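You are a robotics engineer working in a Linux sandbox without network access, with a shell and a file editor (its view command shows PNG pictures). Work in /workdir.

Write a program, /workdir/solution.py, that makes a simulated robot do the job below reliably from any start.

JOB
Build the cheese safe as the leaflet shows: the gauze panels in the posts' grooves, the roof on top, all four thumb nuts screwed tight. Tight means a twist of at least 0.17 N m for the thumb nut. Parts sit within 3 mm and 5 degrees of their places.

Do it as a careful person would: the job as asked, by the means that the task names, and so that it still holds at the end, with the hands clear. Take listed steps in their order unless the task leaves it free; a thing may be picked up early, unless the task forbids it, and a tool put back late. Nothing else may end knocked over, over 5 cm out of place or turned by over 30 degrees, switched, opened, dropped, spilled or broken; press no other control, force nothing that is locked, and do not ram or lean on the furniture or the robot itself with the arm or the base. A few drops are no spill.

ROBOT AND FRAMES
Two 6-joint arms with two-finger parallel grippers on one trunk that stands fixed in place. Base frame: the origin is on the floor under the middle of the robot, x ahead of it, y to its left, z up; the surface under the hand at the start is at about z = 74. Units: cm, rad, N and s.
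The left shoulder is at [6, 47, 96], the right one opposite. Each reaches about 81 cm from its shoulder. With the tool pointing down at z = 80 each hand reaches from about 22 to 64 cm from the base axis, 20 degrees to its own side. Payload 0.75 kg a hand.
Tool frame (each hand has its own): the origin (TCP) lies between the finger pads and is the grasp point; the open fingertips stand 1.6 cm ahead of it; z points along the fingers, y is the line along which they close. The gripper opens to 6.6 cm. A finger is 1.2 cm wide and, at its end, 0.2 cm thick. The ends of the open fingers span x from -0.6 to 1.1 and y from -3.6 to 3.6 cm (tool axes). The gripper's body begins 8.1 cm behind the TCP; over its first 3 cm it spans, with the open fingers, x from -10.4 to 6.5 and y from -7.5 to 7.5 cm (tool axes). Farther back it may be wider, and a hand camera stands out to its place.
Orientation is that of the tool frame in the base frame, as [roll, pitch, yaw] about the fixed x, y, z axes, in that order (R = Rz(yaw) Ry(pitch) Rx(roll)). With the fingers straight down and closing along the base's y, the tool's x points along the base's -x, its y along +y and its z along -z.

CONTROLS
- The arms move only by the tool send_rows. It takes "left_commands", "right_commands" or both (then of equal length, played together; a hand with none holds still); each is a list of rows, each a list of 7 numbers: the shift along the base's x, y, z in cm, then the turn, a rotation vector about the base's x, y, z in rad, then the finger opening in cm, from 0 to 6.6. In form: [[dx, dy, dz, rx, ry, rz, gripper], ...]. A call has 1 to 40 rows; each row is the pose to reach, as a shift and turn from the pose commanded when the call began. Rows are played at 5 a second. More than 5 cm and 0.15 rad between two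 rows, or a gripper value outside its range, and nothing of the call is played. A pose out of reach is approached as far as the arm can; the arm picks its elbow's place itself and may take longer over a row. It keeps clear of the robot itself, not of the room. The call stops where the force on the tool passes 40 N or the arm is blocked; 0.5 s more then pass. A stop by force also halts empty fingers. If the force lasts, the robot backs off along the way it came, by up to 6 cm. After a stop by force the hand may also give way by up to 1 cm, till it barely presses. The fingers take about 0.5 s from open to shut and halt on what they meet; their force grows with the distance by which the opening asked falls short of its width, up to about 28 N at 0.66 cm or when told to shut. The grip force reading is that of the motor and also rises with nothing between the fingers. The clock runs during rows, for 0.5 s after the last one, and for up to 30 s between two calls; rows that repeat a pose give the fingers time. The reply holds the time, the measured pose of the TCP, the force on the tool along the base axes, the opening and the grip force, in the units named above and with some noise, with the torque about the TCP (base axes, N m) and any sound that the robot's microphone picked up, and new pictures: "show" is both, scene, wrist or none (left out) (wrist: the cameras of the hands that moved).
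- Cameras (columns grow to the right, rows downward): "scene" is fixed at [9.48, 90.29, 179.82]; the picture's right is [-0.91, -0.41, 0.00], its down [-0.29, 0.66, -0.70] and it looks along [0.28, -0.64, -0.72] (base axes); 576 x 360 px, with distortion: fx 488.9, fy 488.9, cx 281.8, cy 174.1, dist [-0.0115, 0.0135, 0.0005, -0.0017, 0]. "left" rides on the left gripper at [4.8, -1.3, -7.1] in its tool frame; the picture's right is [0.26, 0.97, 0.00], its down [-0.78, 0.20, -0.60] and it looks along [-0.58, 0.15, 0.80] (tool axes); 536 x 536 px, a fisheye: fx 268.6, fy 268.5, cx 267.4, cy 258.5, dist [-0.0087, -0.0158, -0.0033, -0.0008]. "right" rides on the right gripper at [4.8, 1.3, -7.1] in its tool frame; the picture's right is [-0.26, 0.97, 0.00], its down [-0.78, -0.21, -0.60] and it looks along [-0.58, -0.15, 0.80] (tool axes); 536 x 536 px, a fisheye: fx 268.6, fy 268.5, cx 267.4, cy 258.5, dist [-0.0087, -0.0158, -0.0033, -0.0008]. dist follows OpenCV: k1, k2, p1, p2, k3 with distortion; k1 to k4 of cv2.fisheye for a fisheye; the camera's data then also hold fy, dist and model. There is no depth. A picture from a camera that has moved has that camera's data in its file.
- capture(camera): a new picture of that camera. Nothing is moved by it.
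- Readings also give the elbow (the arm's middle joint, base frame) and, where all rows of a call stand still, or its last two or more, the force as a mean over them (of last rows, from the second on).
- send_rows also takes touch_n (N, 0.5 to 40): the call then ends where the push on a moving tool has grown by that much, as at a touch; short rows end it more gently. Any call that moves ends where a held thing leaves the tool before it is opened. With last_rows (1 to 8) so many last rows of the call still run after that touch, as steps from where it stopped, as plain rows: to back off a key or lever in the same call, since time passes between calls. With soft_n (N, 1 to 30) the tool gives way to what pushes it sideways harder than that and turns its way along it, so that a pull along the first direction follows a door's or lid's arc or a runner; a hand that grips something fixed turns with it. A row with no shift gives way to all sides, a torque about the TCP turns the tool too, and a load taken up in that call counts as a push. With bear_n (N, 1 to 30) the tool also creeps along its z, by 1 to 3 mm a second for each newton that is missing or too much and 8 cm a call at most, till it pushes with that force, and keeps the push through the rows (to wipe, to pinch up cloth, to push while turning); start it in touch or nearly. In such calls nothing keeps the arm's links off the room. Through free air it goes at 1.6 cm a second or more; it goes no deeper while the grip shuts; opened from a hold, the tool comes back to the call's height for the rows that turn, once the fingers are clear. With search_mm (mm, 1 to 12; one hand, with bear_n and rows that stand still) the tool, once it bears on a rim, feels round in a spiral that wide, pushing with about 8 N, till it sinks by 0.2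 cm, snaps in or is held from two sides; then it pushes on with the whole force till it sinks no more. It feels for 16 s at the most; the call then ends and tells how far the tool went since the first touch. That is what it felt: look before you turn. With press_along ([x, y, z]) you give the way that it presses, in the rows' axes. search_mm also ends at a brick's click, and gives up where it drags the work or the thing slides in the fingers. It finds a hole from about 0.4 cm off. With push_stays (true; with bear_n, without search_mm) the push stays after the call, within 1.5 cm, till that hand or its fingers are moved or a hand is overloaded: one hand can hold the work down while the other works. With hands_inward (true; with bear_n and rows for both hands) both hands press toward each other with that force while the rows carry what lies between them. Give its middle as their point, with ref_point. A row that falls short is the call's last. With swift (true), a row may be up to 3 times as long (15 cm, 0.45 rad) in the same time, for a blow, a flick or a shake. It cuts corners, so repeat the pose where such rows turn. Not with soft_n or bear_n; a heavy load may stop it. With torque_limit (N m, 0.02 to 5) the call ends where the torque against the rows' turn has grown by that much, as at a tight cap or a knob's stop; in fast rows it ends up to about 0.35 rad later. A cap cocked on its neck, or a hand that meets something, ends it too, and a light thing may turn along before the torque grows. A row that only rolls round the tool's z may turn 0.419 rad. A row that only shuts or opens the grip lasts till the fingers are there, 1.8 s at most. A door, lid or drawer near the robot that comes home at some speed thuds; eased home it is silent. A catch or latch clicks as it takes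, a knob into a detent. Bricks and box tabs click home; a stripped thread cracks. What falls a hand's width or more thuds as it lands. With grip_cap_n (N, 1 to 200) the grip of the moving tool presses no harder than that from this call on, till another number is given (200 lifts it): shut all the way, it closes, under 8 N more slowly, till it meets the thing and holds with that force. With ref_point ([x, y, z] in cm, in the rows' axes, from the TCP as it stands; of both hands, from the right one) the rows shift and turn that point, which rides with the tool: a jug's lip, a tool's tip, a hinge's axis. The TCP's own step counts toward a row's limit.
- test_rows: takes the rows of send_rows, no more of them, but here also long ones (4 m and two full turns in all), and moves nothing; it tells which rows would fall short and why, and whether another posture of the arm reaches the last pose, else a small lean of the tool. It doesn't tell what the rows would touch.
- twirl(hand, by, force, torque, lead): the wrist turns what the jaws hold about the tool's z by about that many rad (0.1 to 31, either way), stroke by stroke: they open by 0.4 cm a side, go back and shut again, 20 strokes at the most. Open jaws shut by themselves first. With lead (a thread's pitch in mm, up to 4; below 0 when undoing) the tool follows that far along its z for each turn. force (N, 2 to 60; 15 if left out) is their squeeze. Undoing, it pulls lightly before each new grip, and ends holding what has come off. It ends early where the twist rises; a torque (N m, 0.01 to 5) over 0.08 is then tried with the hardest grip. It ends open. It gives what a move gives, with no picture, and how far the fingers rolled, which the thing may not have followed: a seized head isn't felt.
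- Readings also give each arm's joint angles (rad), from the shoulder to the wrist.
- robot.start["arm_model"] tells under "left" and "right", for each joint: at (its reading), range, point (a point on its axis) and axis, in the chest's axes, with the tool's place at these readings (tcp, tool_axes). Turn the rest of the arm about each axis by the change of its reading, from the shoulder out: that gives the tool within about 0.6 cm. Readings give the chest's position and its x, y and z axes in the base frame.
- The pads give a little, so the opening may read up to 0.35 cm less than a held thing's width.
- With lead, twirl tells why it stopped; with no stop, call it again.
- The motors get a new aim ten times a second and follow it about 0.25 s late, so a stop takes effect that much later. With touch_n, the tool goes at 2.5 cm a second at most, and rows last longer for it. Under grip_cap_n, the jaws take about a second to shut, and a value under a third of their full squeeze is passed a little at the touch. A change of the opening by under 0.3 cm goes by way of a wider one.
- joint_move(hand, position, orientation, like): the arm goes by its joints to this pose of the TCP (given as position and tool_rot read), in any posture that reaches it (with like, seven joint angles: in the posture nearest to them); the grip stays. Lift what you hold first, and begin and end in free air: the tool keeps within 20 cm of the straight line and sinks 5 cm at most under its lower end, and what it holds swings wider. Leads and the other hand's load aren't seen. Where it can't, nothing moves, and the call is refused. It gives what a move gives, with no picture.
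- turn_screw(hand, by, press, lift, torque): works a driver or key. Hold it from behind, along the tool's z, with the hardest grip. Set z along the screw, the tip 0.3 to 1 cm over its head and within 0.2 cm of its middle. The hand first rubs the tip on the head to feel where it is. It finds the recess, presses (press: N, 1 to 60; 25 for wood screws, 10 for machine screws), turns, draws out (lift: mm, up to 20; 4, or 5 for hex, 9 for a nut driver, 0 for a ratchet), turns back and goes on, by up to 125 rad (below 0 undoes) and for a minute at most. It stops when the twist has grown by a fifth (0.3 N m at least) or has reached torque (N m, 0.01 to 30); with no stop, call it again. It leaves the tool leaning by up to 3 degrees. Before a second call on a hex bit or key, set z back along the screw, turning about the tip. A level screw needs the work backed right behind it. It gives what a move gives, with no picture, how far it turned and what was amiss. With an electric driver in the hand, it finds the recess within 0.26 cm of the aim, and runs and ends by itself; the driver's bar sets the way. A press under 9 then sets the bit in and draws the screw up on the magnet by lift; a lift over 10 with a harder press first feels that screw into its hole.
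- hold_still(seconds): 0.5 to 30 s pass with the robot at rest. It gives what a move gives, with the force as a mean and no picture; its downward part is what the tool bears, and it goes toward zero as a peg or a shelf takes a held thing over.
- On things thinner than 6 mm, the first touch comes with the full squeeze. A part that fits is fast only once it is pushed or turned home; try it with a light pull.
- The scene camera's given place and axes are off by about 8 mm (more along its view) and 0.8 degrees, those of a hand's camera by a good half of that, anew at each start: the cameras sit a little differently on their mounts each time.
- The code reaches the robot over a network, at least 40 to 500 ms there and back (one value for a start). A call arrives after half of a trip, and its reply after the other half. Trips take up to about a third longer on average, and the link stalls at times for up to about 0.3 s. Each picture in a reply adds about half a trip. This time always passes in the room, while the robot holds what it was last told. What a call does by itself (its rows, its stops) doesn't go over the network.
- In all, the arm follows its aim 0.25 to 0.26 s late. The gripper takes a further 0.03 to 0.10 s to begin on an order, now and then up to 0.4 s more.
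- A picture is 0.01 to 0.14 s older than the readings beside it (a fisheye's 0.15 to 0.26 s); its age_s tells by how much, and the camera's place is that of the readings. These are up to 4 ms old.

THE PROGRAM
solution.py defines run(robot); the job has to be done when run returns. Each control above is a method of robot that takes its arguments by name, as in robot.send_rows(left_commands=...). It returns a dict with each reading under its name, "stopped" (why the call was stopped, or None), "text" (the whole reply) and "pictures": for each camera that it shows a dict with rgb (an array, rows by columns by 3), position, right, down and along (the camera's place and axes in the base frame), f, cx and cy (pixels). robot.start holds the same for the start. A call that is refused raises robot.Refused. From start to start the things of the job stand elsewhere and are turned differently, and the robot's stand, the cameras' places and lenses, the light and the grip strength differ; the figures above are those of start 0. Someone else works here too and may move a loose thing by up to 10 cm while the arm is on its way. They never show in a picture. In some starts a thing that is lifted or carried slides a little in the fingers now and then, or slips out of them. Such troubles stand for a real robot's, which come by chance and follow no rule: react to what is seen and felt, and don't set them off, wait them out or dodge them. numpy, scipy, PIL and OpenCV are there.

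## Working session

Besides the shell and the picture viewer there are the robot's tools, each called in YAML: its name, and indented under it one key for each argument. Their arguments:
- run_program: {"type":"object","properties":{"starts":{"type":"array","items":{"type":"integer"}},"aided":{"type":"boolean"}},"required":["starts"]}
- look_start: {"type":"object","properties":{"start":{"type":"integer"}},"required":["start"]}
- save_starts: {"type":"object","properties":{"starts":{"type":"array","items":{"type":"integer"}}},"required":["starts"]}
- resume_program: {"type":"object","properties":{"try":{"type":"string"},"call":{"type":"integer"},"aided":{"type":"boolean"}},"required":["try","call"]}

Start 0 reads:
clock: 0.0
left_position: [36.76, 19.9, 97.97]
left_tool_rot: [3.133, -0.009, 3.14]
left_contact_force: [0.4, 0.3, 0.3]
left_wrist_torque: [-0.02, 0.03, 0.0]
left_finger_gap: 6.61
left_grip_force: 0.1
left_joint angles: [0.723, 0.204, 0.0, 1.576, -0.002, 1.375, 0.719]
left_elbow: [15.07, 39.1, 124.12]
right_position: [33.87, -10.32, 102.03]
right_tool_rot: [-3.133, -0.007, 3.141]
right_contact_force: [0.2, 0.2, 0.2]
right_wrist_torque: [0.05, 0.04, -0.01]
right_finger_gap: 6.6
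right_grip_force: 0.1
right_joint angles: [0.92, 0.367, 0.0, 1.199, 0.0, 1.588, 0.918]
right_elbow: [15.86, -33.7, 121.99]
chest position: [-0.01, 0.0, 96.0]
chest axes: [[1.0, -0.0002, 0.0], [0.0002, 1.0, 0.0], [0.0, 0.0, 1.0]]
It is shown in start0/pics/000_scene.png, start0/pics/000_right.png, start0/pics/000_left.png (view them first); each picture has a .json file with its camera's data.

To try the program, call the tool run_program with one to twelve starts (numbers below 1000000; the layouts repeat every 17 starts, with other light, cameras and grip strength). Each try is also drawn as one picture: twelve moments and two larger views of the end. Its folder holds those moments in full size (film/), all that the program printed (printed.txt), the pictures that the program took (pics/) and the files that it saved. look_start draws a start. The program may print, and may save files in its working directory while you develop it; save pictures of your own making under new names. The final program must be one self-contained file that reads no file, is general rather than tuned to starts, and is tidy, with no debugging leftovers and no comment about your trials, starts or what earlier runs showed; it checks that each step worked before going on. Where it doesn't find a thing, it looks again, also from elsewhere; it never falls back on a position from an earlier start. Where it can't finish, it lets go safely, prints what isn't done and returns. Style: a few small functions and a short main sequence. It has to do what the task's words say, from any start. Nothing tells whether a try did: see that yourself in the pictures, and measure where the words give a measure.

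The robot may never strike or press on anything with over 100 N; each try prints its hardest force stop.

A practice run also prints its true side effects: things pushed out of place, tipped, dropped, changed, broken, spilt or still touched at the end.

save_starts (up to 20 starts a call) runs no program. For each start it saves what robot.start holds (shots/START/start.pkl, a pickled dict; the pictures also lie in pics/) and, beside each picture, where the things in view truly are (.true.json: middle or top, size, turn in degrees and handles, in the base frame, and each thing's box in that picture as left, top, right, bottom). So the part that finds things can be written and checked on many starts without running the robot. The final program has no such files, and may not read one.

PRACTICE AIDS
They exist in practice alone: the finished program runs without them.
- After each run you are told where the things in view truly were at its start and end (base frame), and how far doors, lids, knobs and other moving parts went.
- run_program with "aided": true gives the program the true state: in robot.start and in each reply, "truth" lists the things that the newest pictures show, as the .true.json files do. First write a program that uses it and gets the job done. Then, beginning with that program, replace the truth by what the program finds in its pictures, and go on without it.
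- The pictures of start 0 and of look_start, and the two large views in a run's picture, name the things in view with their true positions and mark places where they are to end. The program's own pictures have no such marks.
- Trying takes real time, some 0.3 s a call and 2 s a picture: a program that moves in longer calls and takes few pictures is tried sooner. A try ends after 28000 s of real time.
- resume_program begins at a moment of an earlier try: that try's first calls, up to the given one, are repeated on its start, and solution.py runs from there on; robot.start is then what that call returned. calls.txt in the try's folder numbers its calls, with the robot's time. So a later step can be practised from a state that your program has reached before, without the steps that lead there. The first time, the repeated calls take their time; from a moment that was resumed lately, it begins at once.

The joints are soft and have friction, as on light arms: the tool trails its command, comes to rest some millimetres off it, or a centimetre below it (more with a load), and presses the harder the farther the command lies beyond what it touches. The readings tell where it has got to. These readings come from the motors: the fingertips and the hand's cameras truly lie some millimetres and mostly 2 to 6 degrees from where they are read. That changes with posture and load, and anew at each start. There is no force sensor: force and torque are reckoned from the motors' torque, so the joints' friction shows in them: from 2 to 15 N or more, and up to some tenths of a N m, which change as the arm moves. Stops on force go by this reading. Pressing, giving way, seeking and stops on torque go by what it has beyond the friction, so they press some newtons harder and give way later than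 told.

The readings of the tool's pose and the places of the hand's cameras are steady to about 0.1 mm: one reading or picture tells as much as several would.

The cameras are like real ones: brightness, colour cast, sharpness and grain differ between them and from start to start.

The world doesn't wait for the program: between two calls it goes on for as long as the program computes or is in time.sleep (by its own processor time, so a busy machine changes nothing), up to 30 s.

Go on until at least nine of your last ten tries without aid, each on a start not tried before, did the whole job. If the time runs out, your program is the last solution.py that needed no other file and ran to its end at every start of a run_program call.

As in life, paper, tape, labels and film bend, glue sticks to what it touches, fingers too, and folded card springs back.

```bash
cd /workdir && ls -laR . | head -50 && cat start0/pics/*.json; nproc; free -g; python3 -V; pip list 2>/dev/null
```

```text
.:
total 16
drwxr-xr-x  4 agent agent 4096 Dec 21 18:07 .
drwxr-xr-x 22 root  root  4096 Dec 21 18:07 ..
drwxr-xr-x  2 agent agent 4096 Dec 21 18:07 pics
drwxr-xr-x  3 agent agent 4096 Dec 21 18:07 start0

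./pics:
total 8
drwxr-xr-x 2 agent agent 4096 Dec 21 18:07 .
drwxr-xr-x 4 agent agent 4096 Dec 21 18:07 ..

./start0:
total 12
drwxr-xr-x 3 agent agent 4096 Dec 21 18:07 .
drwxr-xr-x 4 agent agent 4096 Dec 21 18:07 ..
drwxr-xr-x 2 agent agent 4096 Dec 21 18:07 pics

./start0/pics:
total 1052
drwxr-xr-x 2 agent agent   4096 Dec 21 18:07 .
drwxr-xr-x 3 agent agent   4096 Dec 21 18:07 ..
-rw-r--r-- 1 agent agent    272 Jan  1  1970 000_left.json
-rw-r--r-- 1 agent agent 392349 Jan  1  1970 000_left.png
-rw-r--r-- 1 agent agent    275 Jan  1  1970 000_right.json
-rw-r--r-- 1 agent agent 358592 Jan  1  1970 000_right.png
-rw-r--r-- 1 agent agent    274 Jan  1  1970 000_scene.json
-rw-r--r-- 1 agent agent 300539 Jan  1  1970 000_scene.png
{"position": [32.0, 18.61, 105.03], "right": [-0.2545, 0.967, 0.0114], "down": [0.7812, 0.1986, 0.5919], "along": [0.5701, 0.1595, -0.806], "f": 268.6, "cx": 267.4, "cy": 258.5, "fy": 268.5, "dist": [-0.0087, -0.0158, -0.0033, -0.0008], "model": "fisheye", "age_s": 0.223}{"position": [29.19, -9.04, 109.09], "right": [0.2546, 0.967, -0.0103], "down": [0.7802, -0.1991, 0.593], "along": [0.5714, -0.1589, -0.8051], "f": 268.6, "cx": 267.4, "cy": 258.5, "fy": 268.5, "dist": [-0.0087, -0.0158, -0.0033, -0.0008], "model": "fisheye", "age_s": 0.223}{"position": [9.48, 90.29, 179.82], "right": [-0.9134, -0.4071, 0.0], "down": [-0.292, 0.6553, -0.6966], "along": [0.2836, -0.6363, -0.7174], "f": 488.9, "cx": 281.8, "cy": 174.1, "fy": 488.9, "dist": [-0.0115, 0.0135, 0.0005, -0.0017, 0], "model": "radial", "age_s": 0.058}2
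               total        used        free      shared  buff/cache   available
Mem:               3           0           3           0           0           3
Swap:              0           0           0
Python 3.13.15
```

View /workdir/start0/pics/000_scene.png

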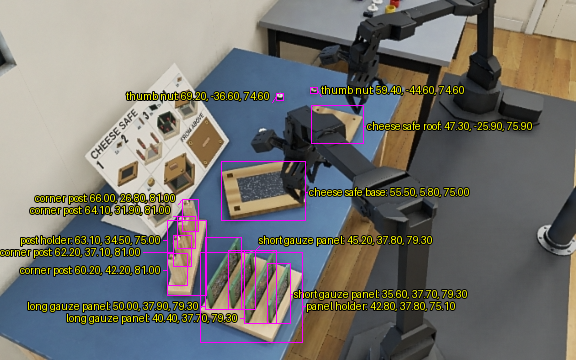

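View /workdir/start0/pics/000_right.png

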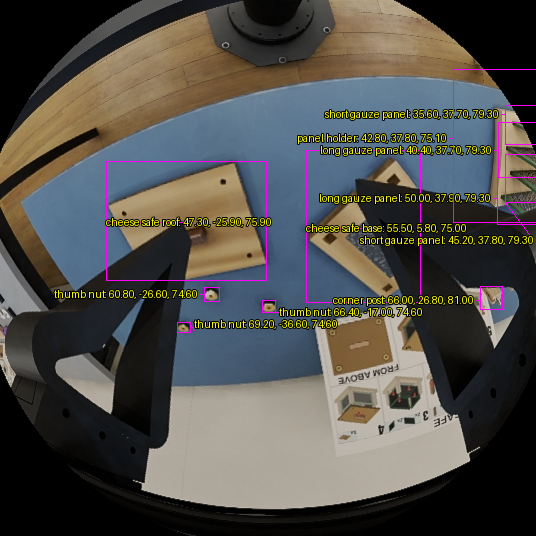

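View /workdir/start0/pics/000_left.png

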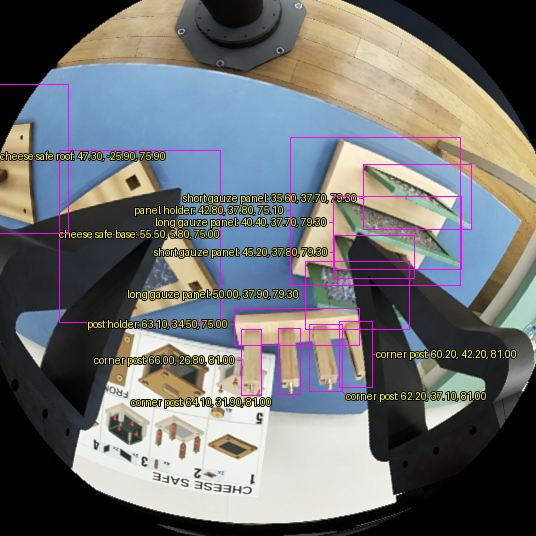

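save_starts:
  starts: [0,1,2,3,4,5,6,7,8,9,10,11,12,13,14,15,16]

```text
shots/0: start.pkl, pics/000_scene.true.json, pics/000_right.true.json, pics/000_left.true.json
shots/1: start.pkl, pics/000_scene.true.json, pics/000_right.true.json, pics/000_left.true.json
shots/2: start.pkl, pics/000_scene.true.json, pics/000_right.true.json, pics/000_left.true.json
shots/3: start.pkl, pics/000_scene.true.json, pics/000_right.true.json, pics/000_left.true.json
shots/4: start.pkl, pics/000_scene.true.json, pics/000_right.true.json, pics/000_left.true.json
shots/5: start.pkl, pics/000_scene.true.json, pics/000_right.true.json, pics/000_left.true.json
shots/6: start.pkl, pics/000_scene.true.json, pics/000_right.true.json, pics/000_left.true.json
shots/7: start.pkl, pics/000_scene.true.json, pics/000_right.true.json, pics/000_left.true.json
shots/8: start.pkl, pics/000_scene.true.json, pics/000_right.true.json, pics/000_left.true.json
shots/9: start.pkl, pics/000_scene.true.json, pics/000_right.true.json, pics/000_left.true.json
shots/10: start.pkl, pics/000_scene.true.json, pics/000_right.true.json, pics/000_left.true.json
shots/11: start.pkl, pics/000_scene.true.json, pics/000_right.true.json, pics/000_left.true.json
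shots/12: start.pkl, pics/000_scene.true.json, pics/000_right.true.json, pics/000_left.true.json
shots/13: start.pkl, pics/000_scene.true.json, pics/000_right.true.json, pics/000_left.true.json
shots/14: start.pkl, pics/000_scene.true.json, pics/000_right.true.json, pics/000_left.true.json
shots/15: start.pkl, pics/000_scene.true.json, pics/000_right.true.json, pics/000_left.true.json
shots/16: start.pkl, pics/000_scene.true.json, pics/000_right.true.json, pics/000_left.true.json
```

```bash
cd /workdir && ls shots/0/pics; cat shots/0/pics/000_scene.true.json; echo; python3 -c "
import pickle
s=pickle.load(open('shots/0/start.pkl','rb'))
for k,v in s.items():
    if k=='pictures':
        for c,p in v.items(): print(c,{a:(b.shape if a=='rgb' else b) for a,b in p.items()})
    else: print(k,v)
import numpy, scipy, cv2, PIL
print(numpy.__version__, scipy.__version__, cv2.__version__, PIL.__version__)
"; python3 -c "import matplotlib" ; python3 -c "import torch"; python3 -c "import sklearn"; python3 -c "import mujoco"; which gcc g++ cc
```

```text
000_left.json
000_left.png
000_left.true.json
000_right.json
000_right.png
000_right.true.json
000_scene.json
000_scene.png
000_scene.true.json
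{"time_s": 0.0, "things": [{"name": "cheese safe base", "centre": [55.5, 5.8, 75.0], "size": [21.4, 17.4, 2.0], "yaw": 37.0, "tilt": 0, "foot_top_z": [74.0, 76.0], "box": [221, 161, 305, 220]}, {"name": "corner post", "centre": [60.2, 42.2, 81.0], "size": [2.4, 2.4, 12.7], "yaw": -70.0, "tilt": 0, "foot_top_z": [74.7, 87.4], "box": [167, 253, 187, 285]}, {"name": "corner post", "centre": [62.2, 37.1, 81.0], "size": [2.4, 2.4, 12.7], "yaw": -70.0, "tilt": 0, "foot_top_z": [74.7, 87.4], "box": [173, 235, 191, 266]}, {"name": "corner post", "centre": [64.1, 31.9, 81.0], "size": [2.4, 2.4, 12.7], "yaw": -70.0, "tilt": 0, "foot_top_z": [74.7, 87.4], "box": [177, 216, 195, 248]}, {"name": "corner post", "centre": [66.0, 26.8, 81.0], "size": [2.4, 2.4, 12.7], "yaw": -70.0, "tilt": 0, "foot_top_z": [74.7, 87.4], "box": [182, 199, 198, 231]}, {"name": "short gauze panel", "centre": [35.6, 37.7, 79.3], "size": [11.7, 0.6, 9.7], "yaw": -89.0, "tilt": 0, "foot_top_z": [74.5, 84.2], "box": [267, 263, 290, 323]}, {"name": "long gauze panel", "centre": [40.4, 37.7, 79.3], "size": [15.7, 0.6, 9.7], "yaw": -89.0, "tilt": 0, "foot_top_z": [74.5, 84.2], "box": [244, 250, 276, 323]}, {"name": "short gauze panel", "centre": [45.2, 37.8, 79.3], "size": [11.7, 0.6, 9.7], "yaw": -89.0, "tilt": 0, "foot_top_z": [74.5, 84.2], "box": [228, 250, 255, 309]}, {"name": "long gauze panel", "centre": [50.0, 37.9, 79.3], "size": [15.7, 0.6, 9.7], "yaw": -89.0, "tilt": 0, "foot_top_z": [74.5, 84.2], "box": [205, 237, 241, 309]}, {"name": "cheese safe roof", "centre": [47.3, -25.9, 75.9], "size": [21.4, 17.4, 3.8], "yaw": -89.0, "tilt": 0, "foot_top_z": [74.0, 77.8], "box": [311, 105, 363, 143]}, {"name": "thumb nut", "centre": [59.4, -44.6, 74.6], "size": [2.5, 2.5, 1.2], "yaw": 158.0, "tilt": 0, "foot_top_z":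 [74.0, 75.2], "box": [310, 87, 317, 93]}, {"name": "thumb nut", "centre": [69.2, -36.6, 74.6], "size": [2.5, 2.5, 1.2], "yaw": 56.0, "tilt": 0, "foot_top_z": [74.0, 75.2], "box": [276, 93, 283, 100]}, {"name": "thumb nut", "centre": [60.8, -26.6, 74.6], "size": [2.5, 2.5, 1.2], "yaw": 90.0, "tilt": 0, "foot_top_z": [74.0, 75.2]}, {"name": "thumb nut", "centre": [66.4, -17.0, 74.6], "size": [2.5, 2.5, 1.2], "yaw": 175.0, "tilt": 0, "foot_top_z": [74.0, 75.2]}, {"name": "panel holder", "centre": [42.8, 37.8, 75.1], "size": [18.4, 18.4, 2.2], "yaw": -89.0, "tilt": 0, "foot_top_z": [74.0, 76.2], "box": [200, 252, 302, 342]}, {"name": "post holder", "centre": [63.1, 34.5, 75.0], "size": [22.0, 5.6, 2.0], "yaw": -70.0, "tilt": 0, "foot_top_z": [74.0, 76.0], "box": [167, 220, 206, 295]}]}
stopped None
text clock: 0.0
left_position: [36.76, 19.9, 97.97]
left_tool_rot: [3.133, -0.009, 3.14]
left_contact_force: [0.4, 0.3, 0.3]
left_wrist_torque: [-0.02, 0.03, 0.0]
left_finger_gap: 6.61
left_grip_force: 0.1
left_joint angles: [0.723, 0.204, 0.0, 1.576, -0.002, 1.375, 0.719]
left_elbow: [15.07, 39.1, 124.12]
right_position: [33.87, -10.32, 102.03]
right_tool_rot: [-3.133, -0.007, 3.141]
right_contact_force: [0.2, 0.2, 0.2]
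right_wrist_torque: [0.05, 0.04, -0.01]
right_finger_gap: 6.6
right_grip_force: 0.1
right_joint angles: [0.92, 0.367, 0.0, 1.199, 0.0, 1.588, 0.918]
right_elbow: [15.86, -33.7, 121.99]
chest position: [-0.01, 0.0, 96.0]
chest axes: [[1.0, -0.0002, 0.0], [0.0002, 1.0, 0.0], [0.0, 0.0, 1.0]]
clock 0.0
left_position [36.76, 19.9, 97.97]
left_tool_rot [3.133, -0.009, 3.14]
left_contact_force [0.4, 0.3, 0.3]
left_wrist_torque [-0.02, 0.03, 0.0]
left_finger_gap 6.61
left_grip_force 0.1
left_joint angles [0.723, 0.204, 0.0, 1.576, -0.002, 1.375, 0.719]
left_elbow [15.07, 39.1, 124.12]
right_position [33.87, -10.32, 102.03]
right_tool_rot [-3.133, -0.007, 3.141]
right_contact_force [0.2, 0.2, 0.2]
right_wrist_torque [0.05, 0.04, -0.01]
right_finger_gap 6.6
right_grip_force 0.1
right_joint angles [0.92, 0.367, 0.0, 1.199, 0.0, 1.588, 0.918]
right_elbow [15.86, -33.7, 121.99]
chest position [-0.01, 0.0, 96.0]
chest axes [[1.0, -0.0002, 0.0], [0.0002, 1.0, 0.0], [0.0, 0.0, 1.0]]
scene {'position': array([  9.48,  90.29, 179.82]), 'right': array([-0.9134, -0.4071,  0.    ]), 'down': array([-0.292 ,  0.6553, -0.6966]), 'along': array([ 0.2836, -0.6363, -0.7174]), 'f': 488.9, 'cx': 281.8, 'cy': 174.1, 'fy': 488.9, 'dist': array([-0.0115,  0.0135,  0.0005, -0.0017,  0.    ]), 'model': 'radial', 'age_s': 0.058, 'rgb': (360, 576, 3)}
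right {'position': array([ 29.19,  -9.04, 109.09]), 'right': array([ 0.2546,  0.967 , -0.0103]), 'down': array([ 0.7802, -0.1991,  0.593 ]), 'along': array([ 0.5714, -0.1589, -0.8051]), 'f': 268.6, 'cx': 267.4, 'cy': 258.5, 'fy': 268.5, 'dist': array([-0.0087, -0.0158, -0.0033, -0.0008]), 'model': 'fisheye', 'age_s': 0.223, 'rgb': (536, 536, 3)}
left {'position': array([ 32.  ,  18.61, 105.03]), 'right': array([-0.2545,  0.967 ,  0.0114]), 'down': array([0.7812, 0.1986, 0.5919]), 'along': array([ 0.5701,  0.1595, -0.806 ]), 'f': 268.6, 'cx': 267.4, 'cy': 258.5, 'fy': 268.5, 'dist': array([-0.0087, -0.0158, -0.0033, -0.0008]), 'model': 'fisheye', 'age_s': 0.223, 'rgb': (536, 536, 3)}
arm_model {'left': {'at': [0.72222, 0.20368, 0.0, 1.57638, -0.00087, 1.3748, 0.71942], 'range': [[-3.05433, 3.05433], [-1.81514, 1.22173], [0.0, 0.0], [0.03491, 3.10669], [-3.05433, 3.05433], [-1.8326, 2.19911], [-3.05433, 3.05433]], 'point': [[6.0, 47.0, -4.8], [6.0, 47.0, 0.0], [6.0, 47.0, 0.0], [14.93, 39.13, 28.17], [29.61, 26.2, 24.02], [36.95, 19.74, 21.94], [36.85, 19.84, 11.47]], 'axis': [[0.0, 0.0, -1.0], [0.661, 0.7504, 0.0], [0.0, 0.0, 0.0], [0.661, 0.7504, 0.0], [-0.734, 0.6466, 0.2078], [0.6611, 0.7503, 0.0009], [0.0095, -0.0096, 0.9999]], 'slides': [False, False, False, False, False, False, False], 'tcp': [36.77, 19.93, 1.97], 'tool_axes': [[-1.0, 0.0021, 0.0087], [0.0021, 1.0, 0.0095], [-0.0087, 0.0096, -0.9999]]}, 'right': {'at': [0.92031, 0.36634, 0.0, 1.19956, 0.00087, 1.58738, 0.91874], 'range': [[-3.05433, 3.05433], [-1.81514, 1.22173], [0.0, 0.0], [0.03491, 3.10669], [-3.05433, 3.05433], [-1.8326, 2.19911], [-3.05433, 3.05433]], 'point': [[6.0, -47.0, -4.81], [6.0, -47.0, 0.0], [6.0, -47.0, 0.0], [15.87, -34.03, 25.88], [27.98, -18.11, 25.98], [34.04, -10.15, 26.03], [33.96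, -10.24, 15.55]], 'axis': [[0.0, 0.0, 1.0], [-0.7958, 0.6056, 0.0], [0.0, 0.0, 0.0], [-0.7958, 0.6056, 0.0], [0.6056, 0.7958, 0.005], [-0.7958, 0.6056, 0.0008], [-0.0077, -0.0088, -0.9999]], 'slides': [False, False, False, False, False, False, False], 'tcp': [33.89, -10.33, 6.05], 'tool_axes': [[-1.0, -0.0007, 0.0069], [-0.0008, 1.0, -0.0088], [-0.0069, -0.0088, -0.9999]]}}
2.3.5 1.16.1 4.12.0 12.3.0Traceback (most recent call last):
  File "<string>", line 1, in <module>
    import matplotlib
ModuleNotFoundError: No module named 'matplotlib'
Traceback (most recent call last):
  File "<string>", line 1, in <module>
    import torch
ModuleNotFoundError: No module named 'torch'
Traceback (most recent call last):
  File "<string>", line 1, in <module>
    import sklearn
ModuleNotFoundError: No module named 'sklearn'
which: no gcc in (/usr/local/sbin:/usr/local/bin:/usr/sbin:/usr/bin:/sbin:/bin)
which: no g++ in (/usr/local/sbin:/usr/local/bin:/usr/sbin:/usr/bin:/sbin:/bin)
which: no cc in (/usr/local/sbin:/usr/local/bin:/usr/sbin:/usr/bin:/sbin:/bin)
```

```bash
cd /workdir && python3 -c "
import json,pickle
for s in range(17):
    print('---',s)
    st=pickle.load(open(f'shots/{s}/start.pkl','rb'))
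    print(st['left_position'],st['right_position'],st['chest position'],st['pictures']['scene']['position'],st['pictures']['scene']['f'],st['pictures']['left']['f'])
    t=json.load(open(f'shots/{s}/pics/000_scene.true.json'))['things']
    nuts=[]
    for x in t:
        if x['name']=='thumb nut': nuts.append(x['centre'][:2])
        elif x['name']=='corner post' : nuts.append((x['yaw']))
        elif 'gauze' in x['name']: nuts.append((x['name'][0],x['centre'][:2]))
        else: print('  ',x['name'],x['centre'],x['size'],x['yaw'])
    print('  ',nuts)
"
python3 -c "
from PIL import Image
ims=[Image.open(f'/workdir/shots/{s}/pics/000_scene.png') for s in range(17)]
W=Image.new('RGB',(576*3,360*3))
for i in range(9): W.paste(ims[i],(576*(i%3),360*(i//3)))
W.save('/workdir/pics/m1.png')
W=Image.new('RGB',(576*3,360*3))
for i in range(8): W.paste(ims[9+i],(576*(i%3),360*(i//3)))
W.save('/workdir/pics/m2.png')
"
```

```text
--- 0
[36.76, 19.9, 97.97] [33.87, -10.32, 102.03] [-0.01, 0.0, 96.0] [  9.48  90.29 179.82] 488.9 268.6
   cheese safe base [55.5, 5.8, 75.0] [21.4, 17.4, 2.0] 37.0
   cheese safe roof [47.3, -25.9, 75.9] [21.4, 17.4, 3.8] -89.0
   panel holder [42.8, 37.8, 75.1] [18.4, 18.4, 2.2] -89.0
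   post holder [63.1, 34.5, 75.0] [22.0, 5.6, 2.0] -70.0
   [-70.0, -70.0, -70.0, -70.0, ('s', [35.6, 37.7]), ('l', [40.4, 37.7]), ('s', [45.2, 37.8]), ('l', [50.0, 37.9]), [59.4, -44.6], [69.2, -36.6], [60.8, -26.6], [66.4, -17.0]]
--- 1
[32.8, 26.0, 106.33] [28.26, -6.62, 104.79] [-0.0, 0.01, 96.0] [ 11.14  -7.6  185.4 ] 377.2 268.6
   cheese safe base [36.6, 3.5, 75.0] [21.4, 17.4, 2.0] -128.0
   cheese safe roof [37.0, -29.9, 75.9] [21.4, 17.4, 3.8] -80.0
   panel holder [30.9, 33.6, 75.1] [18.4, 18.4, 2.2] -101.0
   post holder [50.3, 32.8, 75.0] [22.0, 5.6, 2.0] -98.0
   [-98.0, -98.0, -98.0, -98.0, ('s', [23.8, 34.9]), ('l', [28.5, 34.0]), ('s', [33.2, 33.1]), ('l', [37.9, 32.2]), [31.8, -50.8], [42.4, -13.5], [54.0, 0.6], [53.9, -21.3]]
--- 2
[31.19, 16.72, 104.54] [28.26, -6.55, 106.5] [-0.0, -0.0, 95.99] [-27.95 -80.27 170.97] 488.9 268.6
   cheese safe base [38.1, 10.2, 75.0] [21.4, 17.4, 2.0] -16.0
   cheese safe roof [36.5, -17.6, 75.9] [21.4, 17.4, 3.8] -89.0
   panel holder [32.1, 40.2, 75.1] [18.4, 18.4, 2.2] -90.0
   post holder [51.2, 37.3, 75.0] [22.0, 5.6, 2.0] -92.0
   [-92.0, -92.0, -92.0, -92.0, ('s', [24.9, 40.2]), ('l', [29.7, 40.2]), ('s', [34.5, 40.2]), ('l', [39.3, 40.2]), [52.7, -17.4], [36.2, -32.3], [38.6, -38.8], [47.3, -39.4]]
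--- 3
[31.63, 15.97, 106.31] [32.67, -13.63, 105.08] [-0.01, -0.0, 96.01] [-20.61 -63.65 190.44] 488.9 268.6
   cheese safe base [41.9, 4.4, 75.0] [21.4, 17.4, 2.0] 35.0
   cheese safe roof [38.7, -26.2, 75.9] [21.4, 17.4, 3.8] -74.0
   panel holder [36.7, 32.4, 75.1] [18.4, 18.4, 2.2] -94.0
   post holder [56.1, 34.7, 75.0] [22.0, 5.6, 2.0] -109.0
   [-109.0, -109.0, -109.0, -109.0, ('s', [29.5, 32.9]), ('l', [34.3, 32.6]), ('s', [39.1, 32.3]), ('l', [43.9, 31.9]), [62.8, -41.6], [49.0, -43.9], [61.2, -32.5], [59.6, -21.7]]
--- 4
[40.6, 25.02, 102.75] [28.16, -6.87, 106.65] [0.02, 0.01, 96.0] [ 12.98 -66.59 144.16] 378.2 268.6
   cheese safe base [47.7, 6.4, 75.0] [21.4, 17.4, 2.0] 106.0
   cheese safe roof [41.9, -27.6, 75.9] [21.4, 17.4, 3.8] -103.0
   panel holder [41.8, 34.7, 75.1] [18.4, 18.4, 2.2] -101.0
   post holder [62.7, 39.1, 75.0] [22.0, 5.6, 2.0] -85.0
   [-85.0, -85.0, -85.0, -85.0, ('s', [34.7, 36.0]), ('l', [39.4, 35.1]), ('s', [44.1, 34.2]), ('l', [48.8, 33.3]), [65.0, -6.5], [56.2, -36.2], [67.8, -19.7], [60.8, -11.2]]
--- 5
[36.31, 67.17, 104.99] [31.03, -17.07, 108.49] [-0.01, 0.01, 96.01] [ -0.23  70.23 172.44] 406.7 268.6
   cheese safe base [43.6, -2.5, 75.0] [21.4, 17.4, 2.0] -118.0
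   cheese safe roof [41.2, -31.7, 75.9] [21.4, 17.4, 3.8] 88.0
   [-93.0, -93.0, -93.0, -93.0, ('s', [32.7, 24.4]), ('l', [37.2, 25.9]), ('s', [41.8, 27.5]), ('l', [46.3, 29.0]), [61.2, -6.0], [57.9, -51.4], [51.6, -48.3], [62.6, -17.1]]
--- 6
[32.31, 72.06, 102.53] [31.81, -15.55, 107.57] [0.0, -0.01, 96.01] [  7.55  60.86 181.53] 453.9 268.6
   cheese safe base [44.3, 6.8, 75.0] [21.4, 17.4, 2.0] 10.0
   cheese safe roof [48.3, -43.2, 75.9] [21.4, 17.4, 3.8] -98.0
   [-92.0, -92.0, -92.0, -92.0, ('s', [38.0, 28.7]), ('l', [42.8, 29.1]), ('s', [47.6, 29.5]), ('l', [52.3, 29.8]), [66.9, -26.5], [67.9, -34.5], [47.9, -14.9], [55.1, -15.3]]
--- 7
[34.33, 33.87, 99.28] [28.92, 1.78, 95.53] [0.02, -0.0, 96.0] [ -9.59 -59.41 181.15] 488.9 268.6
   cheese safe base [45.8, 17.9, 75.0] [21.4, 17.4, 2.0] 120.0
   cheese safe roof [40.1, -15.7, 75.9] [21.4, 17.4, 3.8] -81.0
   panel holder [38.6, 49.8, 75.1] [18.4, 18.4, 2.2] -93.0
   post holder [59.9, 44.4, 75.0] [22.0, 5.6, 2.0] -82.0
   [-82.0, -82.0, -82.0, -82.0, ('s', [31.4, 50.1]), ('l', [36.2, 49.9]), ('s', [41.0, 49.7]), ('l', [45.8, 49.5]), [58.9, -23.2], [63.3, 29.8], [29.1, 9.5], [62.8, -12.4]]
--- 8
[42.8, 26.46, 101.45] [28.45, -5.63, 107.01] [-0.02, 0.0, 95.99] [ 25.56 -46.89 168.2 ] 325.3 268.6
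   cheese safe base [40.1, 13.4, 75.0] [21.4, 17.4, 2.0] 129.0
   cheese safe roof [39.1, -21.8, 75.9] [21.4, 17.4, 3.8] 68.0
   panel holder [34.5, 43.0, 75.1] [18.4, 18.4, 2.2] -114.0
   post holder [55.0, 49.1, 75.0] [22.0, 5.6, 2.0] -102.0
   [-102.0, -102.0, -102.0, -102.0, ('s', [27.9, 46.0]), ('l', [32.3, 44.0]), ('s', [36.6, 42.0]), ('l', [41.0, 40.0]), [57.0, 19.4], [57.8, 13.1], [64.9, -27.4], [54.2, -6.5]]
--- 9
[35.11, 35.68, 102.23] [35.32, -2.84, 100.79] [0.0, -0.01, 95.99] [ -2.25 -21.38 213.51] 488.9 268.6
   cheese safe base [38.7, 16.8, 75.0] [21.4, 17.4, 2.0] -174.0
   cheese safe roof [29.5, -15.1, 75.9] [21.4, 17.4, 3.8] -98.0
   panel holder [33.1, 39.9, 75.1] [18.4, 18.4, 2.2] -88.0
   post holder [50.2, 39.1, 75.0] [22.0, 5.6, 2.0] -92.0
   [-92.0, -92.0, -92.0, -92.0, ('s', [25.9, 39.6]), ('l', [30.7, 39.8]), ('s', [35.5, 40.0]), ('l', [40.3, 40.1]), [56.0, -10.3], [50.7, -33.1], [53.2, -5.0], [43.5, -5.9]]
--- 10
[40.67, 22.66, 99.96] [32.09, -15.02, 102.91] [-0.01, 0.01, 95.99] [ 27.45 -56.53 169.59] 327.7 268.6
   cheese safe base [48.1, 4.5, 75.0] [21.4, 17.4, 2.0] 84.0
   cheese safe roof [45.1, -37.2, 75.9] [21.4, 17.4, 3.8] -76.0
   panel holder [37.8, 34.3, 75.1] [18.4, 18.4, 2.2] -89.0
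   post holder [60.5, 30.0, 75.0] [22.0, 5.6, 2.0] -84.0
   [-84.0, -84.0, -84.0, -84.0, ('s', [30.6, 34.2]), ('l', [35.4, 34.3]), ('s', [40.2, 34.4]), ('l', [45.0, 34.5]), [37.1, -13.1], [55.8, -11.4], [69.5, -25.0], [46.9, -15.1]]
--- 11
[43.24, 41.48, 100.13] [35.31, 0.78, 95.34] [0.01, -0.01, 95.99] [ 10.53 -52.18 162.67] 332.0 268.6
   cheese safe base [33.1, 11.9, 75.0] [21.4, 17.4, 2.0] 174.0
   cheese safe roof [30.1, -26.1, 75.9] [21.4, 17.4, 3.8] 81.0
   post holder [52.9, 44.0, 75.0] [22.0, 5.6, 2.0] -102.0
   panel holder [29.7, 35.9, 75.1] [18.4, 18.4, 2.2] -102.0
   [-102.0, -102.0, -102.0, -102.0, ('s', [22.6, 37.4]), ('l', [27.3, 36.4]), ('s', [32.0, 35.4]), ('l', [36.7, 34.4]), [40.7, -3.0], [56.8, -23.7], [23.4, -4.8], [50.5, -11.8]]
--- 12
[34.91, 23.06, 104.58] [27.79, -8.24, 106.86] [0.01, -0.01, 95.99] [ 13.69 -68.59 145.54] 367.4 268.6
   cheese safe base [40.4, 7.1, 75.0] [21.4, 17.4, 2.0] 75.0
   cheese safe roof [39.9, -32.3, 75.9] [21.4, 17.4, 3.8] -113.0
   panel holder [43.2, 32.4, 75.1] [18.4, 18.4, 2.2] -86.0
   post holder [58.9, 33.3, 75.0] [22.0, 5.6, 2.0] -89.0
   [-89.0, -89.0, -89.0, -89.0, ('s', [36.1, 31.9]), ('l', [40.9, 32.2]), ('s', [45.6, 32.6]), ('l', [50.4, 32.9]), [55.3, -19.3], [36.2, -14.7], [50.5, -14.2], [72.4, -24.9]]
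--- 13
[26.58, 11.64, 107.91] [31.84, -15.54, 106.7] [0.01, 0.0, 95.98] [ 17.25  11.52 178.36] 305.3 268.6
   cheese safe base [42.5, -0.9, 75.0] [21.4, 17.4, 2.0] -5.0
   cheese safe roof [41.3, -29.8, 75.9] [21.4, 17.4, 3.8] -95.0
   panel holder [33.6, 31.2, 75.1] [18.4, 18.4, 2.2] -100.0
   [-88.0, -88.0, -88.0, -88.0, ('s', [26.5, 32.4]), ('l', [31.2, 31.6]), ('s', [35.9, 30.8]), ('l', [40.7, 30.0]), [25.0, -13.7], [53.8, -14.0], [49.1, -15.1], [58.7, -25.7]]
--- 14
[36.79, 19.91, 102.1] [27.96, -7.68, 106.36] [-0.01, 0.01, 95.99] [  8.81  74.41 141.78] 461.7 268.6
   cheese safe base [34.7, 8.1, 75.0] [21.4, 17.4, 2.0] 142.0
   cheese safe roof [32.4, -30.7, 75.9] [21.4, 17.4, 3.8] 87.0
   panel holder [31.9, 33.7, 75.1] [18.4, 18.4, 2.2] -93.0
   post holder [48.6, 35.7, 75.0] [22.0, 5.6, 2.0] -87.0
   [-87.0, -87.0, -87.0, -87.0, ('s', [24.7, 34.0]), ('l', [29.5, 33.8]), ('s', [34.3, 33.5]), ('l', [39.1, 33.3]), [38.5, -11.1], [53.1, 8.9], [45.8, -17.6], [43.5, -13.0]]
--- 15
[33.18, 12.42, 102.69] [35.72, -21.7, 98.97] [0.01, -0.0, 96.0] [  11.18 -125.02  209.26] 488.9 268.6
   cheese safe base [50.1, -5.6, 75.0] [21.4, 17.4, 2.0] 8.0
   cheese safe roof [43.0, -42.2, 75.9] [21.4, 17.4, 3.8] 82.0
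   panel holder [45.2, 30.5, 75.1] [18.4, 18.4, 2.2] -72.0
   [-100.0, -100.0, -100.0, -100.0, ('s', [38.3, 28.3]), ('l', [42.9, 29.7]), ('s', [47.5, 31.2]), ('l', [52.0, 32.6]), [45.8, -27.1], [42.7, -20.5], [56.9, -31.9], [60.7, -48.2]]
--- 16
[36.72, 20.09, 100.75] [34.28, -8.8, 98.75] [0.0, 0.0, 96.01] [-21.11  55.23 137.28] 460.5 268.6
   cheese safe base [49.1, 9.8, 75.0] [21.4, 17.4, 2.0] -150.0
   cheese safe roof [40.2, -24.8, 75.9] [21.4, 17.4, 3.8] -73.0
   panel holder [40.6, 39.6, 75.1] [18.4, 18.4, 2.2] -106.0
   post holder [59.2, 37.8, 75.0] [22.0, 5.6, 2.0] -86.0
   [-86.0, -86.0, -86.0, -86.0, ('s', [33.6, 41.5]), ('l', [38.3, 40.2]), ('s', [42.9, 38.9]), ('l', [47.5, 37.6]), [43.2, -8.8], [59.7, -8.1], [70.7, -28.2], [59.7, -18.7]]
```

View /workdir/pics/m1.png

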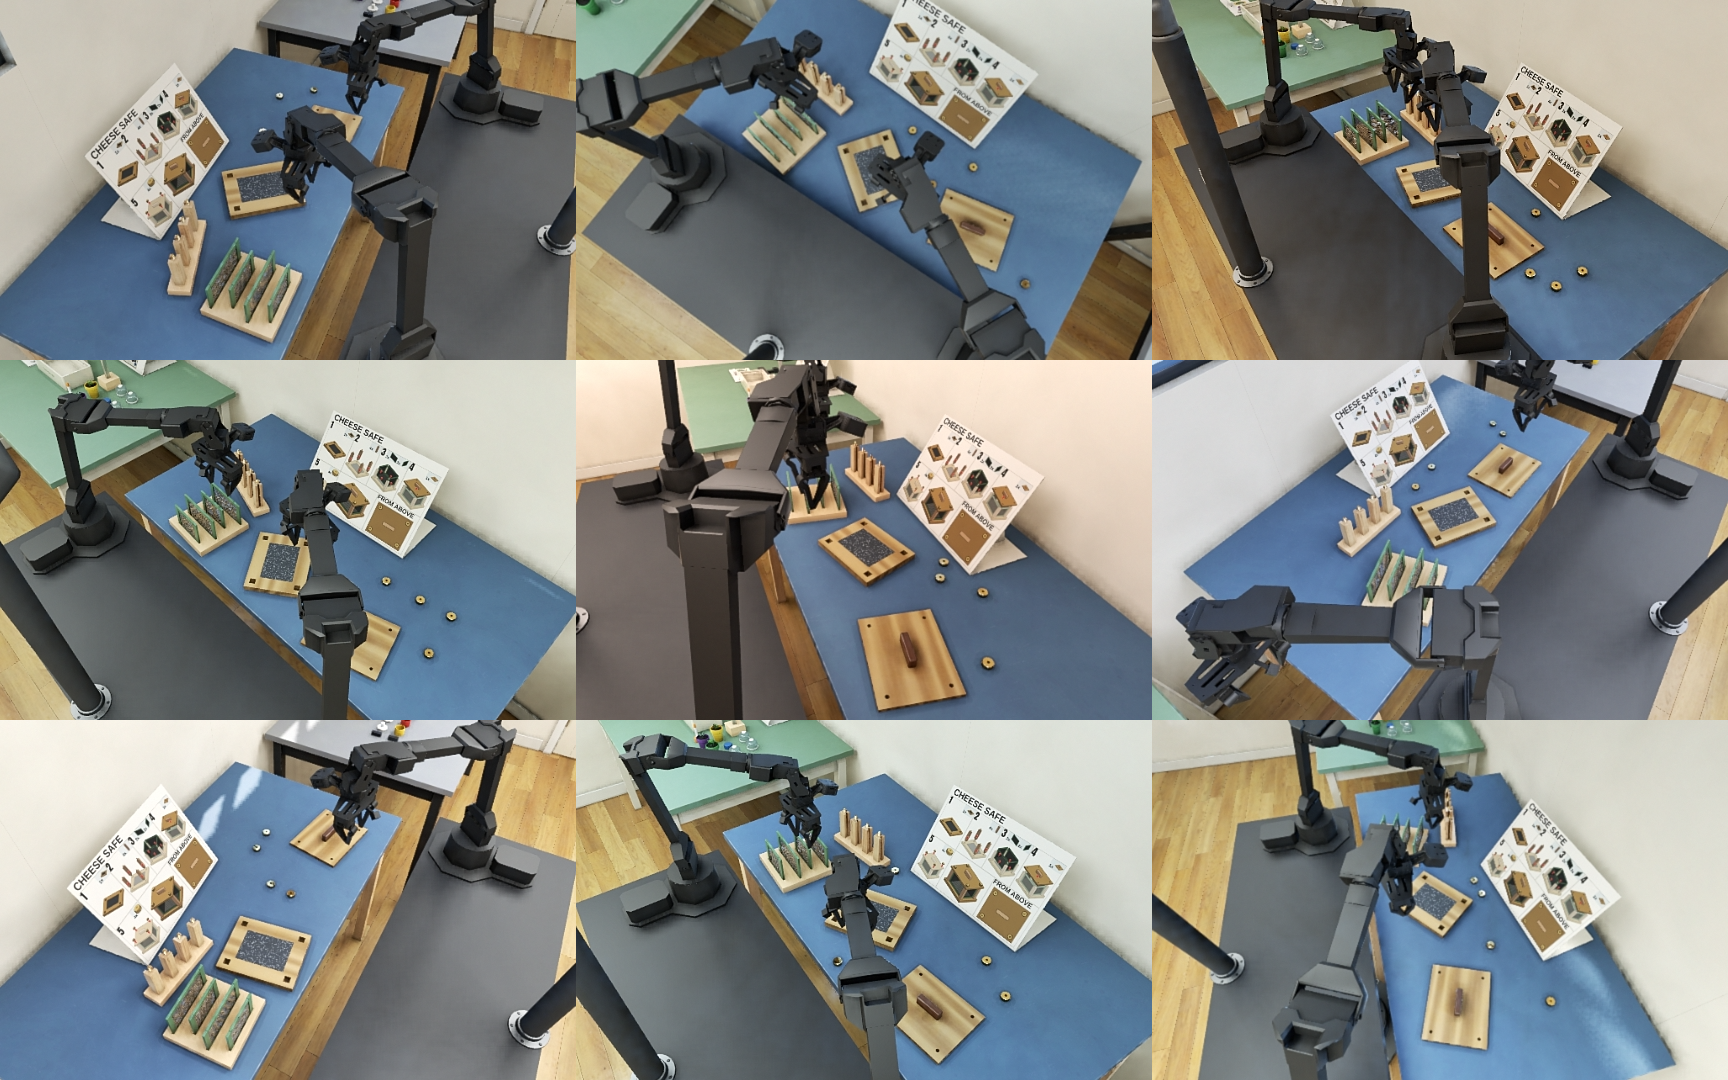

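View /workdir/pics/m2.png

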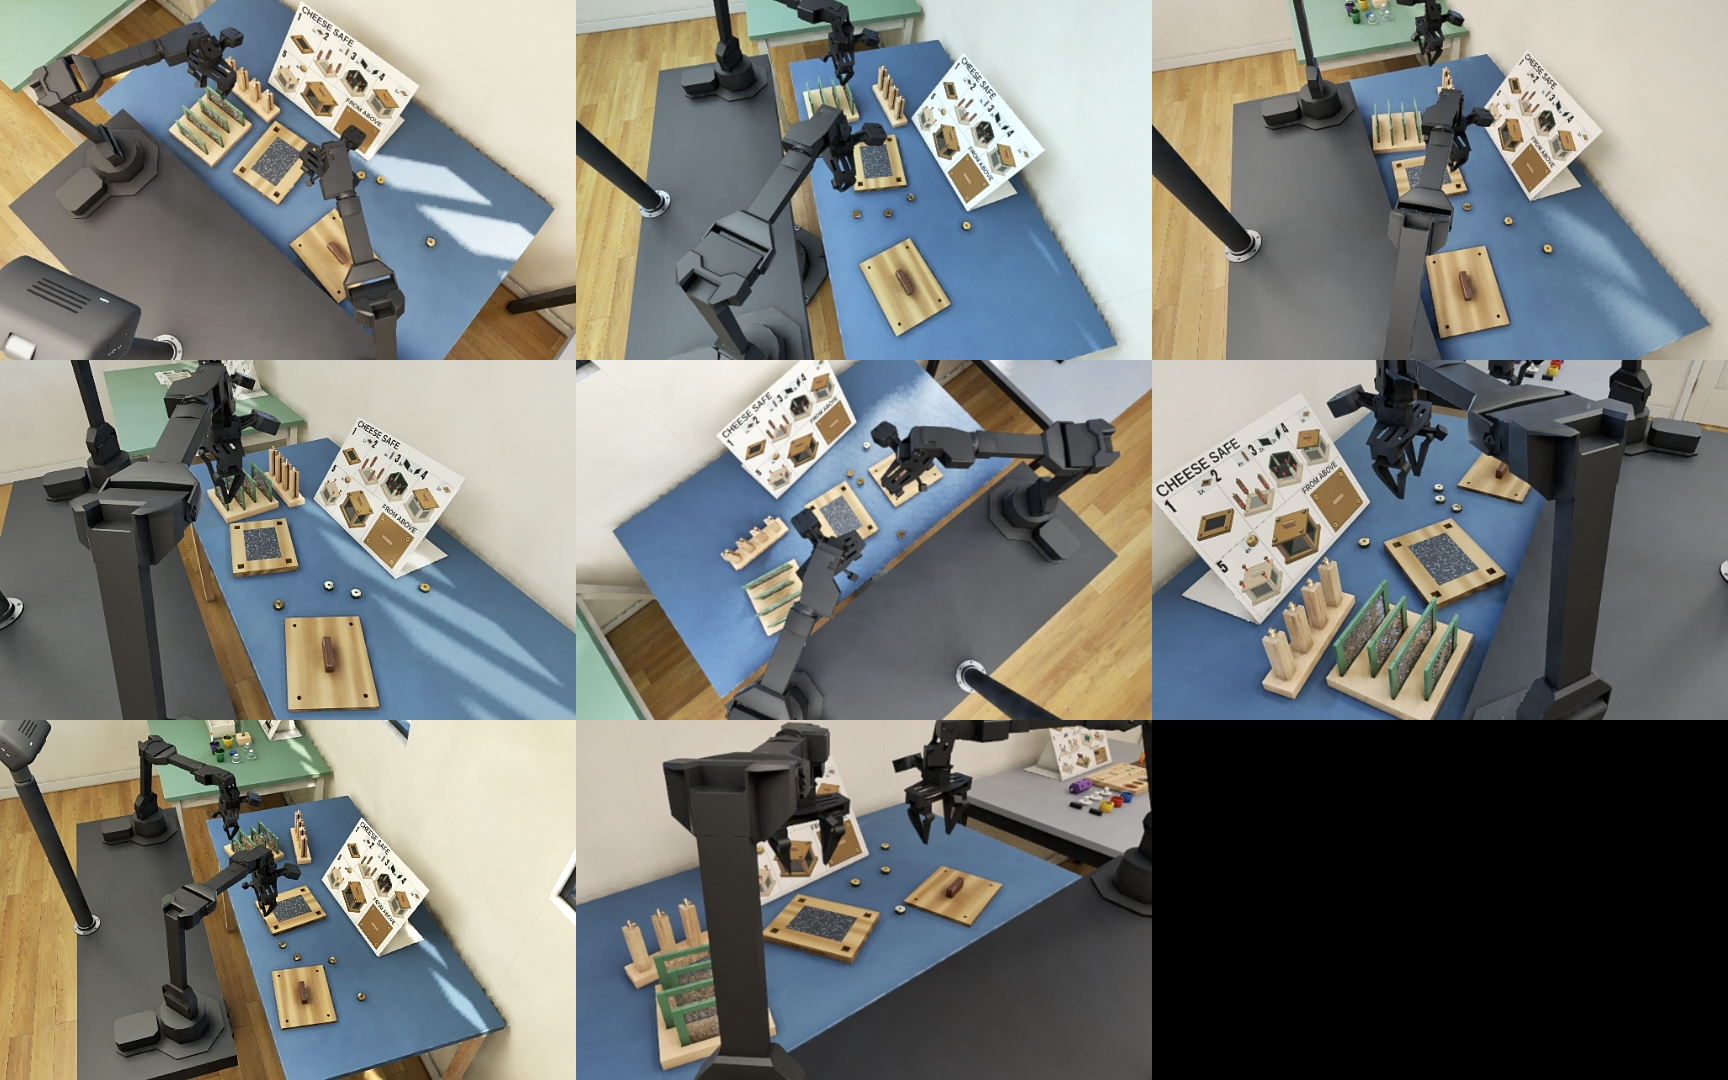

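```bash
mkdir -p /workdir/dev && cd /workdir && cat > solution.py <<'EOF'
import numpy as np, pickle
from scipy.spatial.transform import Rotation as Ro

def pose(r,h):
    return np.array(r[h+'_position']), Ro.from_euler('xyz', r[h+'_tool_rot']).as_matrix()
def down(yaw, pitch=0):
    return (Ro.from_euler('z',yaw,degrees=True)*Ro.from_euler('y',pitch,degrees=True)).as_matrix()@np.diag([-1.,1,-1])
LOG=[]
def run(robot):
    st={'r':robot.start}
    def go(h,p,R,g=6.6):
        p0,R0=pose(st['r'],h)
        d=np.array(p)-p0; w=Ro.from_matrix(R@R0.T).as_rotvec()
        n=int(max(np.linalg.norm(d)/3,np.linalg.norm(w)/0.12))+1
        rows=[[*(d*(i+1)/n),*(w*(i+1)/n),g] for i in range(n)]
        rows+= [rows[-1]]*2
        r=robot.send_rows(**{h+'_commands':rows},show='wrist')
        st['r']=r; LOG.append(r)
        print(h,p,'->',r[h+'_position'],r[h+'_tool_rot'],r['stopped'],r[h+'_contact_force'],r['clock'])
        return r
    print([m for m in dir(robot) if not m.startswith('_')])
    print(robot.start.get('truth'))
    go('right',[45,-28,100],down(0))
    r=go('left',[55,8,100],down(0,-35))
    print(r['text'])
    print(r.keys())
    go('left',[62,8,95],down(0,-20))
    go('left',[55,6,90],down(37,20))
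    go('left',[50,9,82],down(37,0))
    go('left',[50,9,98],down(20,0))
    go('left',[62,34.5,98],down(20,25))
    go('left',[62,34.5,93],down(20,0))
    go('left',[62,34.5,91],down(20,20))
    go('left',[62,34.5,95],down(-70,0))
    go('left',[63,26,90],down(-70,0))
    go('left',[62,34.5,95],down(-70,0))
    go('left',[43,38,92],down(0,0))
    go('left',[43,38,90],down(-89,0))
    go('right',[47,-26,88],down(0,20))
    go('right',[60.8,-26.6,80],down(0,0))
    go('right',[60.8,-26.6,77.5],down(0,0))
    go('right',[60.8,-26.6,90],down(0,0))
    r=robot.capture(camera='scene')
    print(r.keys(), r['text'])
    pickle.dump(LOG,open('log.pkl','wb'))
EOF
```

```text
(no output)
```

run_program:
  starts: [0]
  aided: true

```text
start 0: the program ran to its end; ended at 35 s after 19 calls; force stops 0; side effects: none; picture: runs/002_start0/film.png
truly, at the start (base frame, cm): cheese safe base middle [55.5, 5.8, 75.0], turned 37.0 degrees; corner post middle [60.2, 42.2, 81.0], turned -70.0 degrees; corner post middle [62.2, 37.1, 81.0], turned -70.0 degrees; corner post middle [64.1, 31.9, 81.0], turned -70.0 degrees; corner post middle [66.0, 26.8, 81.0], turned -70.0 degrees; short gauze panel middle [35.6, 37.7, 79.3], turned -89.0 degrees; long gauze panel middle [40.4, 37.7, 79.3], turned -89.0 degrees; short gauze panel middle [45.2, 37.8, 79.3], turned -89.0 degrees; long gauze panel middle [50.0, 37.9, 79.3], turned -89.0 degrees; cheese safe roof middle [47.3, -25.9, 75.9], turned -89.0 degrees; thumb nut middle [59.4, -44.6, 74.6], turned 158.0 degrees; thumb nut middle [69.2, -36.6, 74.6], turned 56.0 degrees; thumb nut middle [60.8, -26.6, 74.6], turned 90.0 degrees; thumb nut middle [66.4, -17.0, 74.6], turned 175.0 degrees; panel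 holder middle [42.8, 37.8, 75.1], turned -89.0 degrees; post holder middle [63.1, 34.5, 75.0], turned -70.0 degrees
truly, at the end (base frame, cm): cheese safe base middle [55.5, 5.8, 75.0], turned 37.0 degrees; corner post middle [60.2, 42.2, 81.0], turned -70.0 degrees; corner post middle [62.2, 37.1, 81.0], turned -70.0 degrees; corner post middle [64.1, 31.9, 81.0], turned -70.0 degrees; corner post middle [66.0, 26.8, 81.0], turned -70.0 degrees; short gauze panel middle [35.6, 37.7, 79.3], turned -89.0 degrees; long gauze panel middle [40.4, 37.7, 79.3], turned -89.0 degrees; short gauze panel middle [45.2, 37.8, 79.3], turned -89.0 degrees; long gauze panel middle [50.0, 37.9, 79.3], turned -89.0 degrees; cheese safe roof middle [47.3, -25.9, 75.9], turned -89.0 degrees; thumb nut middle [59.4, -44.6, 74.6], turned 158.0 degrees; thumb nut middle [69.2, -36.6, 74.6], turned 56.0 degrees; thumb nut middle [60.8, -26.6, 74.6], turned 90.0 degrees; thumb nut middle [66.4, -17.0, 74.6], turned 175.0 degrees; panel holder middle [42.8, 37.8, 75.1], turned -89.0 degrees; post holder middle [63.1, 34.5, 75.0], turned -70.0 degrees
[10.8, 5.7, 2.7]
right_mean force: [11.43, 6.25, 3.09]
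right_wrist_torque: [-0.19, 0.24, 0.01]
right_finger_gap: 6.6
right_grip_force: 0.0
right_joint angles: [0.449, 0.284, 0.0, 1.401, 0.009, 1.471, 0.447]
right_elbow: [18.7, -41.07, 123.16]
left joints allow a turn about the tool's z of: [3.84, -2.094]
chest position: [-0.01, 0.0, 96.0]
chest axes: [[1.0, 0.0, 0.0], [0.0, 1.0, 0.0], [0.0, 0.0, 1.0]]
dict_keys(['stopped', 'text', 'clock', 'left_position', 'left_tool_rot', 'left_contact_force', 'left_mean force', 'left_wrist_torque', 'left_finger_gap', 'left_grip_force', 'left_joint angles', 'left_elbow', 'right_position', 'right_tool_rot', 'right_contact_force', 'right_mean force', 'right_wrist_torque', 'right_finger_gap', 'right_grip_force', 'right_joint angles', 'right_elbow', "left joints allow a turn about the tool's z of", 'chest position', 'chest axes', 'truth', 'pictures'])
left [62, 8, 95] -> [57.77, 7.92, 97.52] [3.138, 0.503, 3.131] None [-11.7, 9.7, -2.0] 6.2
left [55, 6, 90] -> [57.77, 7.83, 97.89] [-3.135, 0.505, 3.14] None [-1.9, 1.6, 2.0] 7.0
left [50, 9, 82] -> [49.41, 9.33, 80.82] [3.115, 0.005, -2.491] None [15.9, -16.0, -0.4] 9.4
left [50, 9, 98] -> [50.09, 8.99, 93.06] [-3.136, -0.002, -2.681] None [-1.4, -1.1, 2.7] 11.1
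left [62, 34.5, 98] -> [53.1, 16.06, 93.32] [3.122, -0.131, -2.707] None [-0.7, -1.0, -1.3] 12.3
left [62, 34.5, 93] -> [62.14, 34.32, 94.34] [-3.108, 0.004, -2.794] None [-30.1, 5.3, -7.0] 14.7
left [62, 34.5, 91] -> [61.92, 34.33, 93.63] [-3.117, -0.049, -2.803] None [-16.8, 3.7, -2.1] 15.6
left [62, 34.5, 95] -> [61.84, 34.5, 93.53] [-3.107, -0.043, 3.097] None [-3.1, 0.6, 0.1] 17.0
left [63, 26, 90] -> [61.79, 33.41, 93.43] [-3.103, -0.028, 2.925] None [-12.2, 3.1, -0.5] 18.0
left [62, 34.5, 95] -> [61.9, 34.25, 93.69] [-3.11, -0.002, 1.909] None [-1.4, 0.0, -2.2] 20.8
left [43, 38, 92] -> [43.09, 38.28, 92.76] [3.102, -0.016, 3.138] None [15.2, -3.2, 0.7] 24.1
left [43, 38, 90] -> [43.0, 37.82, 91.27] [-3.135, 0.032, 1.597] None [3.4, -1.8, 6.2] 27.7
right [47, -26, 88] -> [46.52, -26.05, 88.64] [3.134, -0.33, -3.138] None [-19.0, -7.3, -1.3] 29.7
right [60.8, -26.6, 80] -> [60.42, -26.41, 79.58] [3.14, -0.016, -3.14] None [-26.1, -9.2, 1.6] 31.9
right [60.8, -26.6, 77.5] -> [61.07, -26.48, 77.86] [3.136, 0.007, -3.14] None [-10.7, -3.0, 3.2] 33.2
right [60.8, -26.6, 90] -> [60.99, -26.74, 87.86] [-3.128, -0.022, 3.141] None [11.0, 4.7, -3.2] 35.2
dict_keys(['stopped', 'text', 'taken', 'truth', 'pictures']) taken
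```

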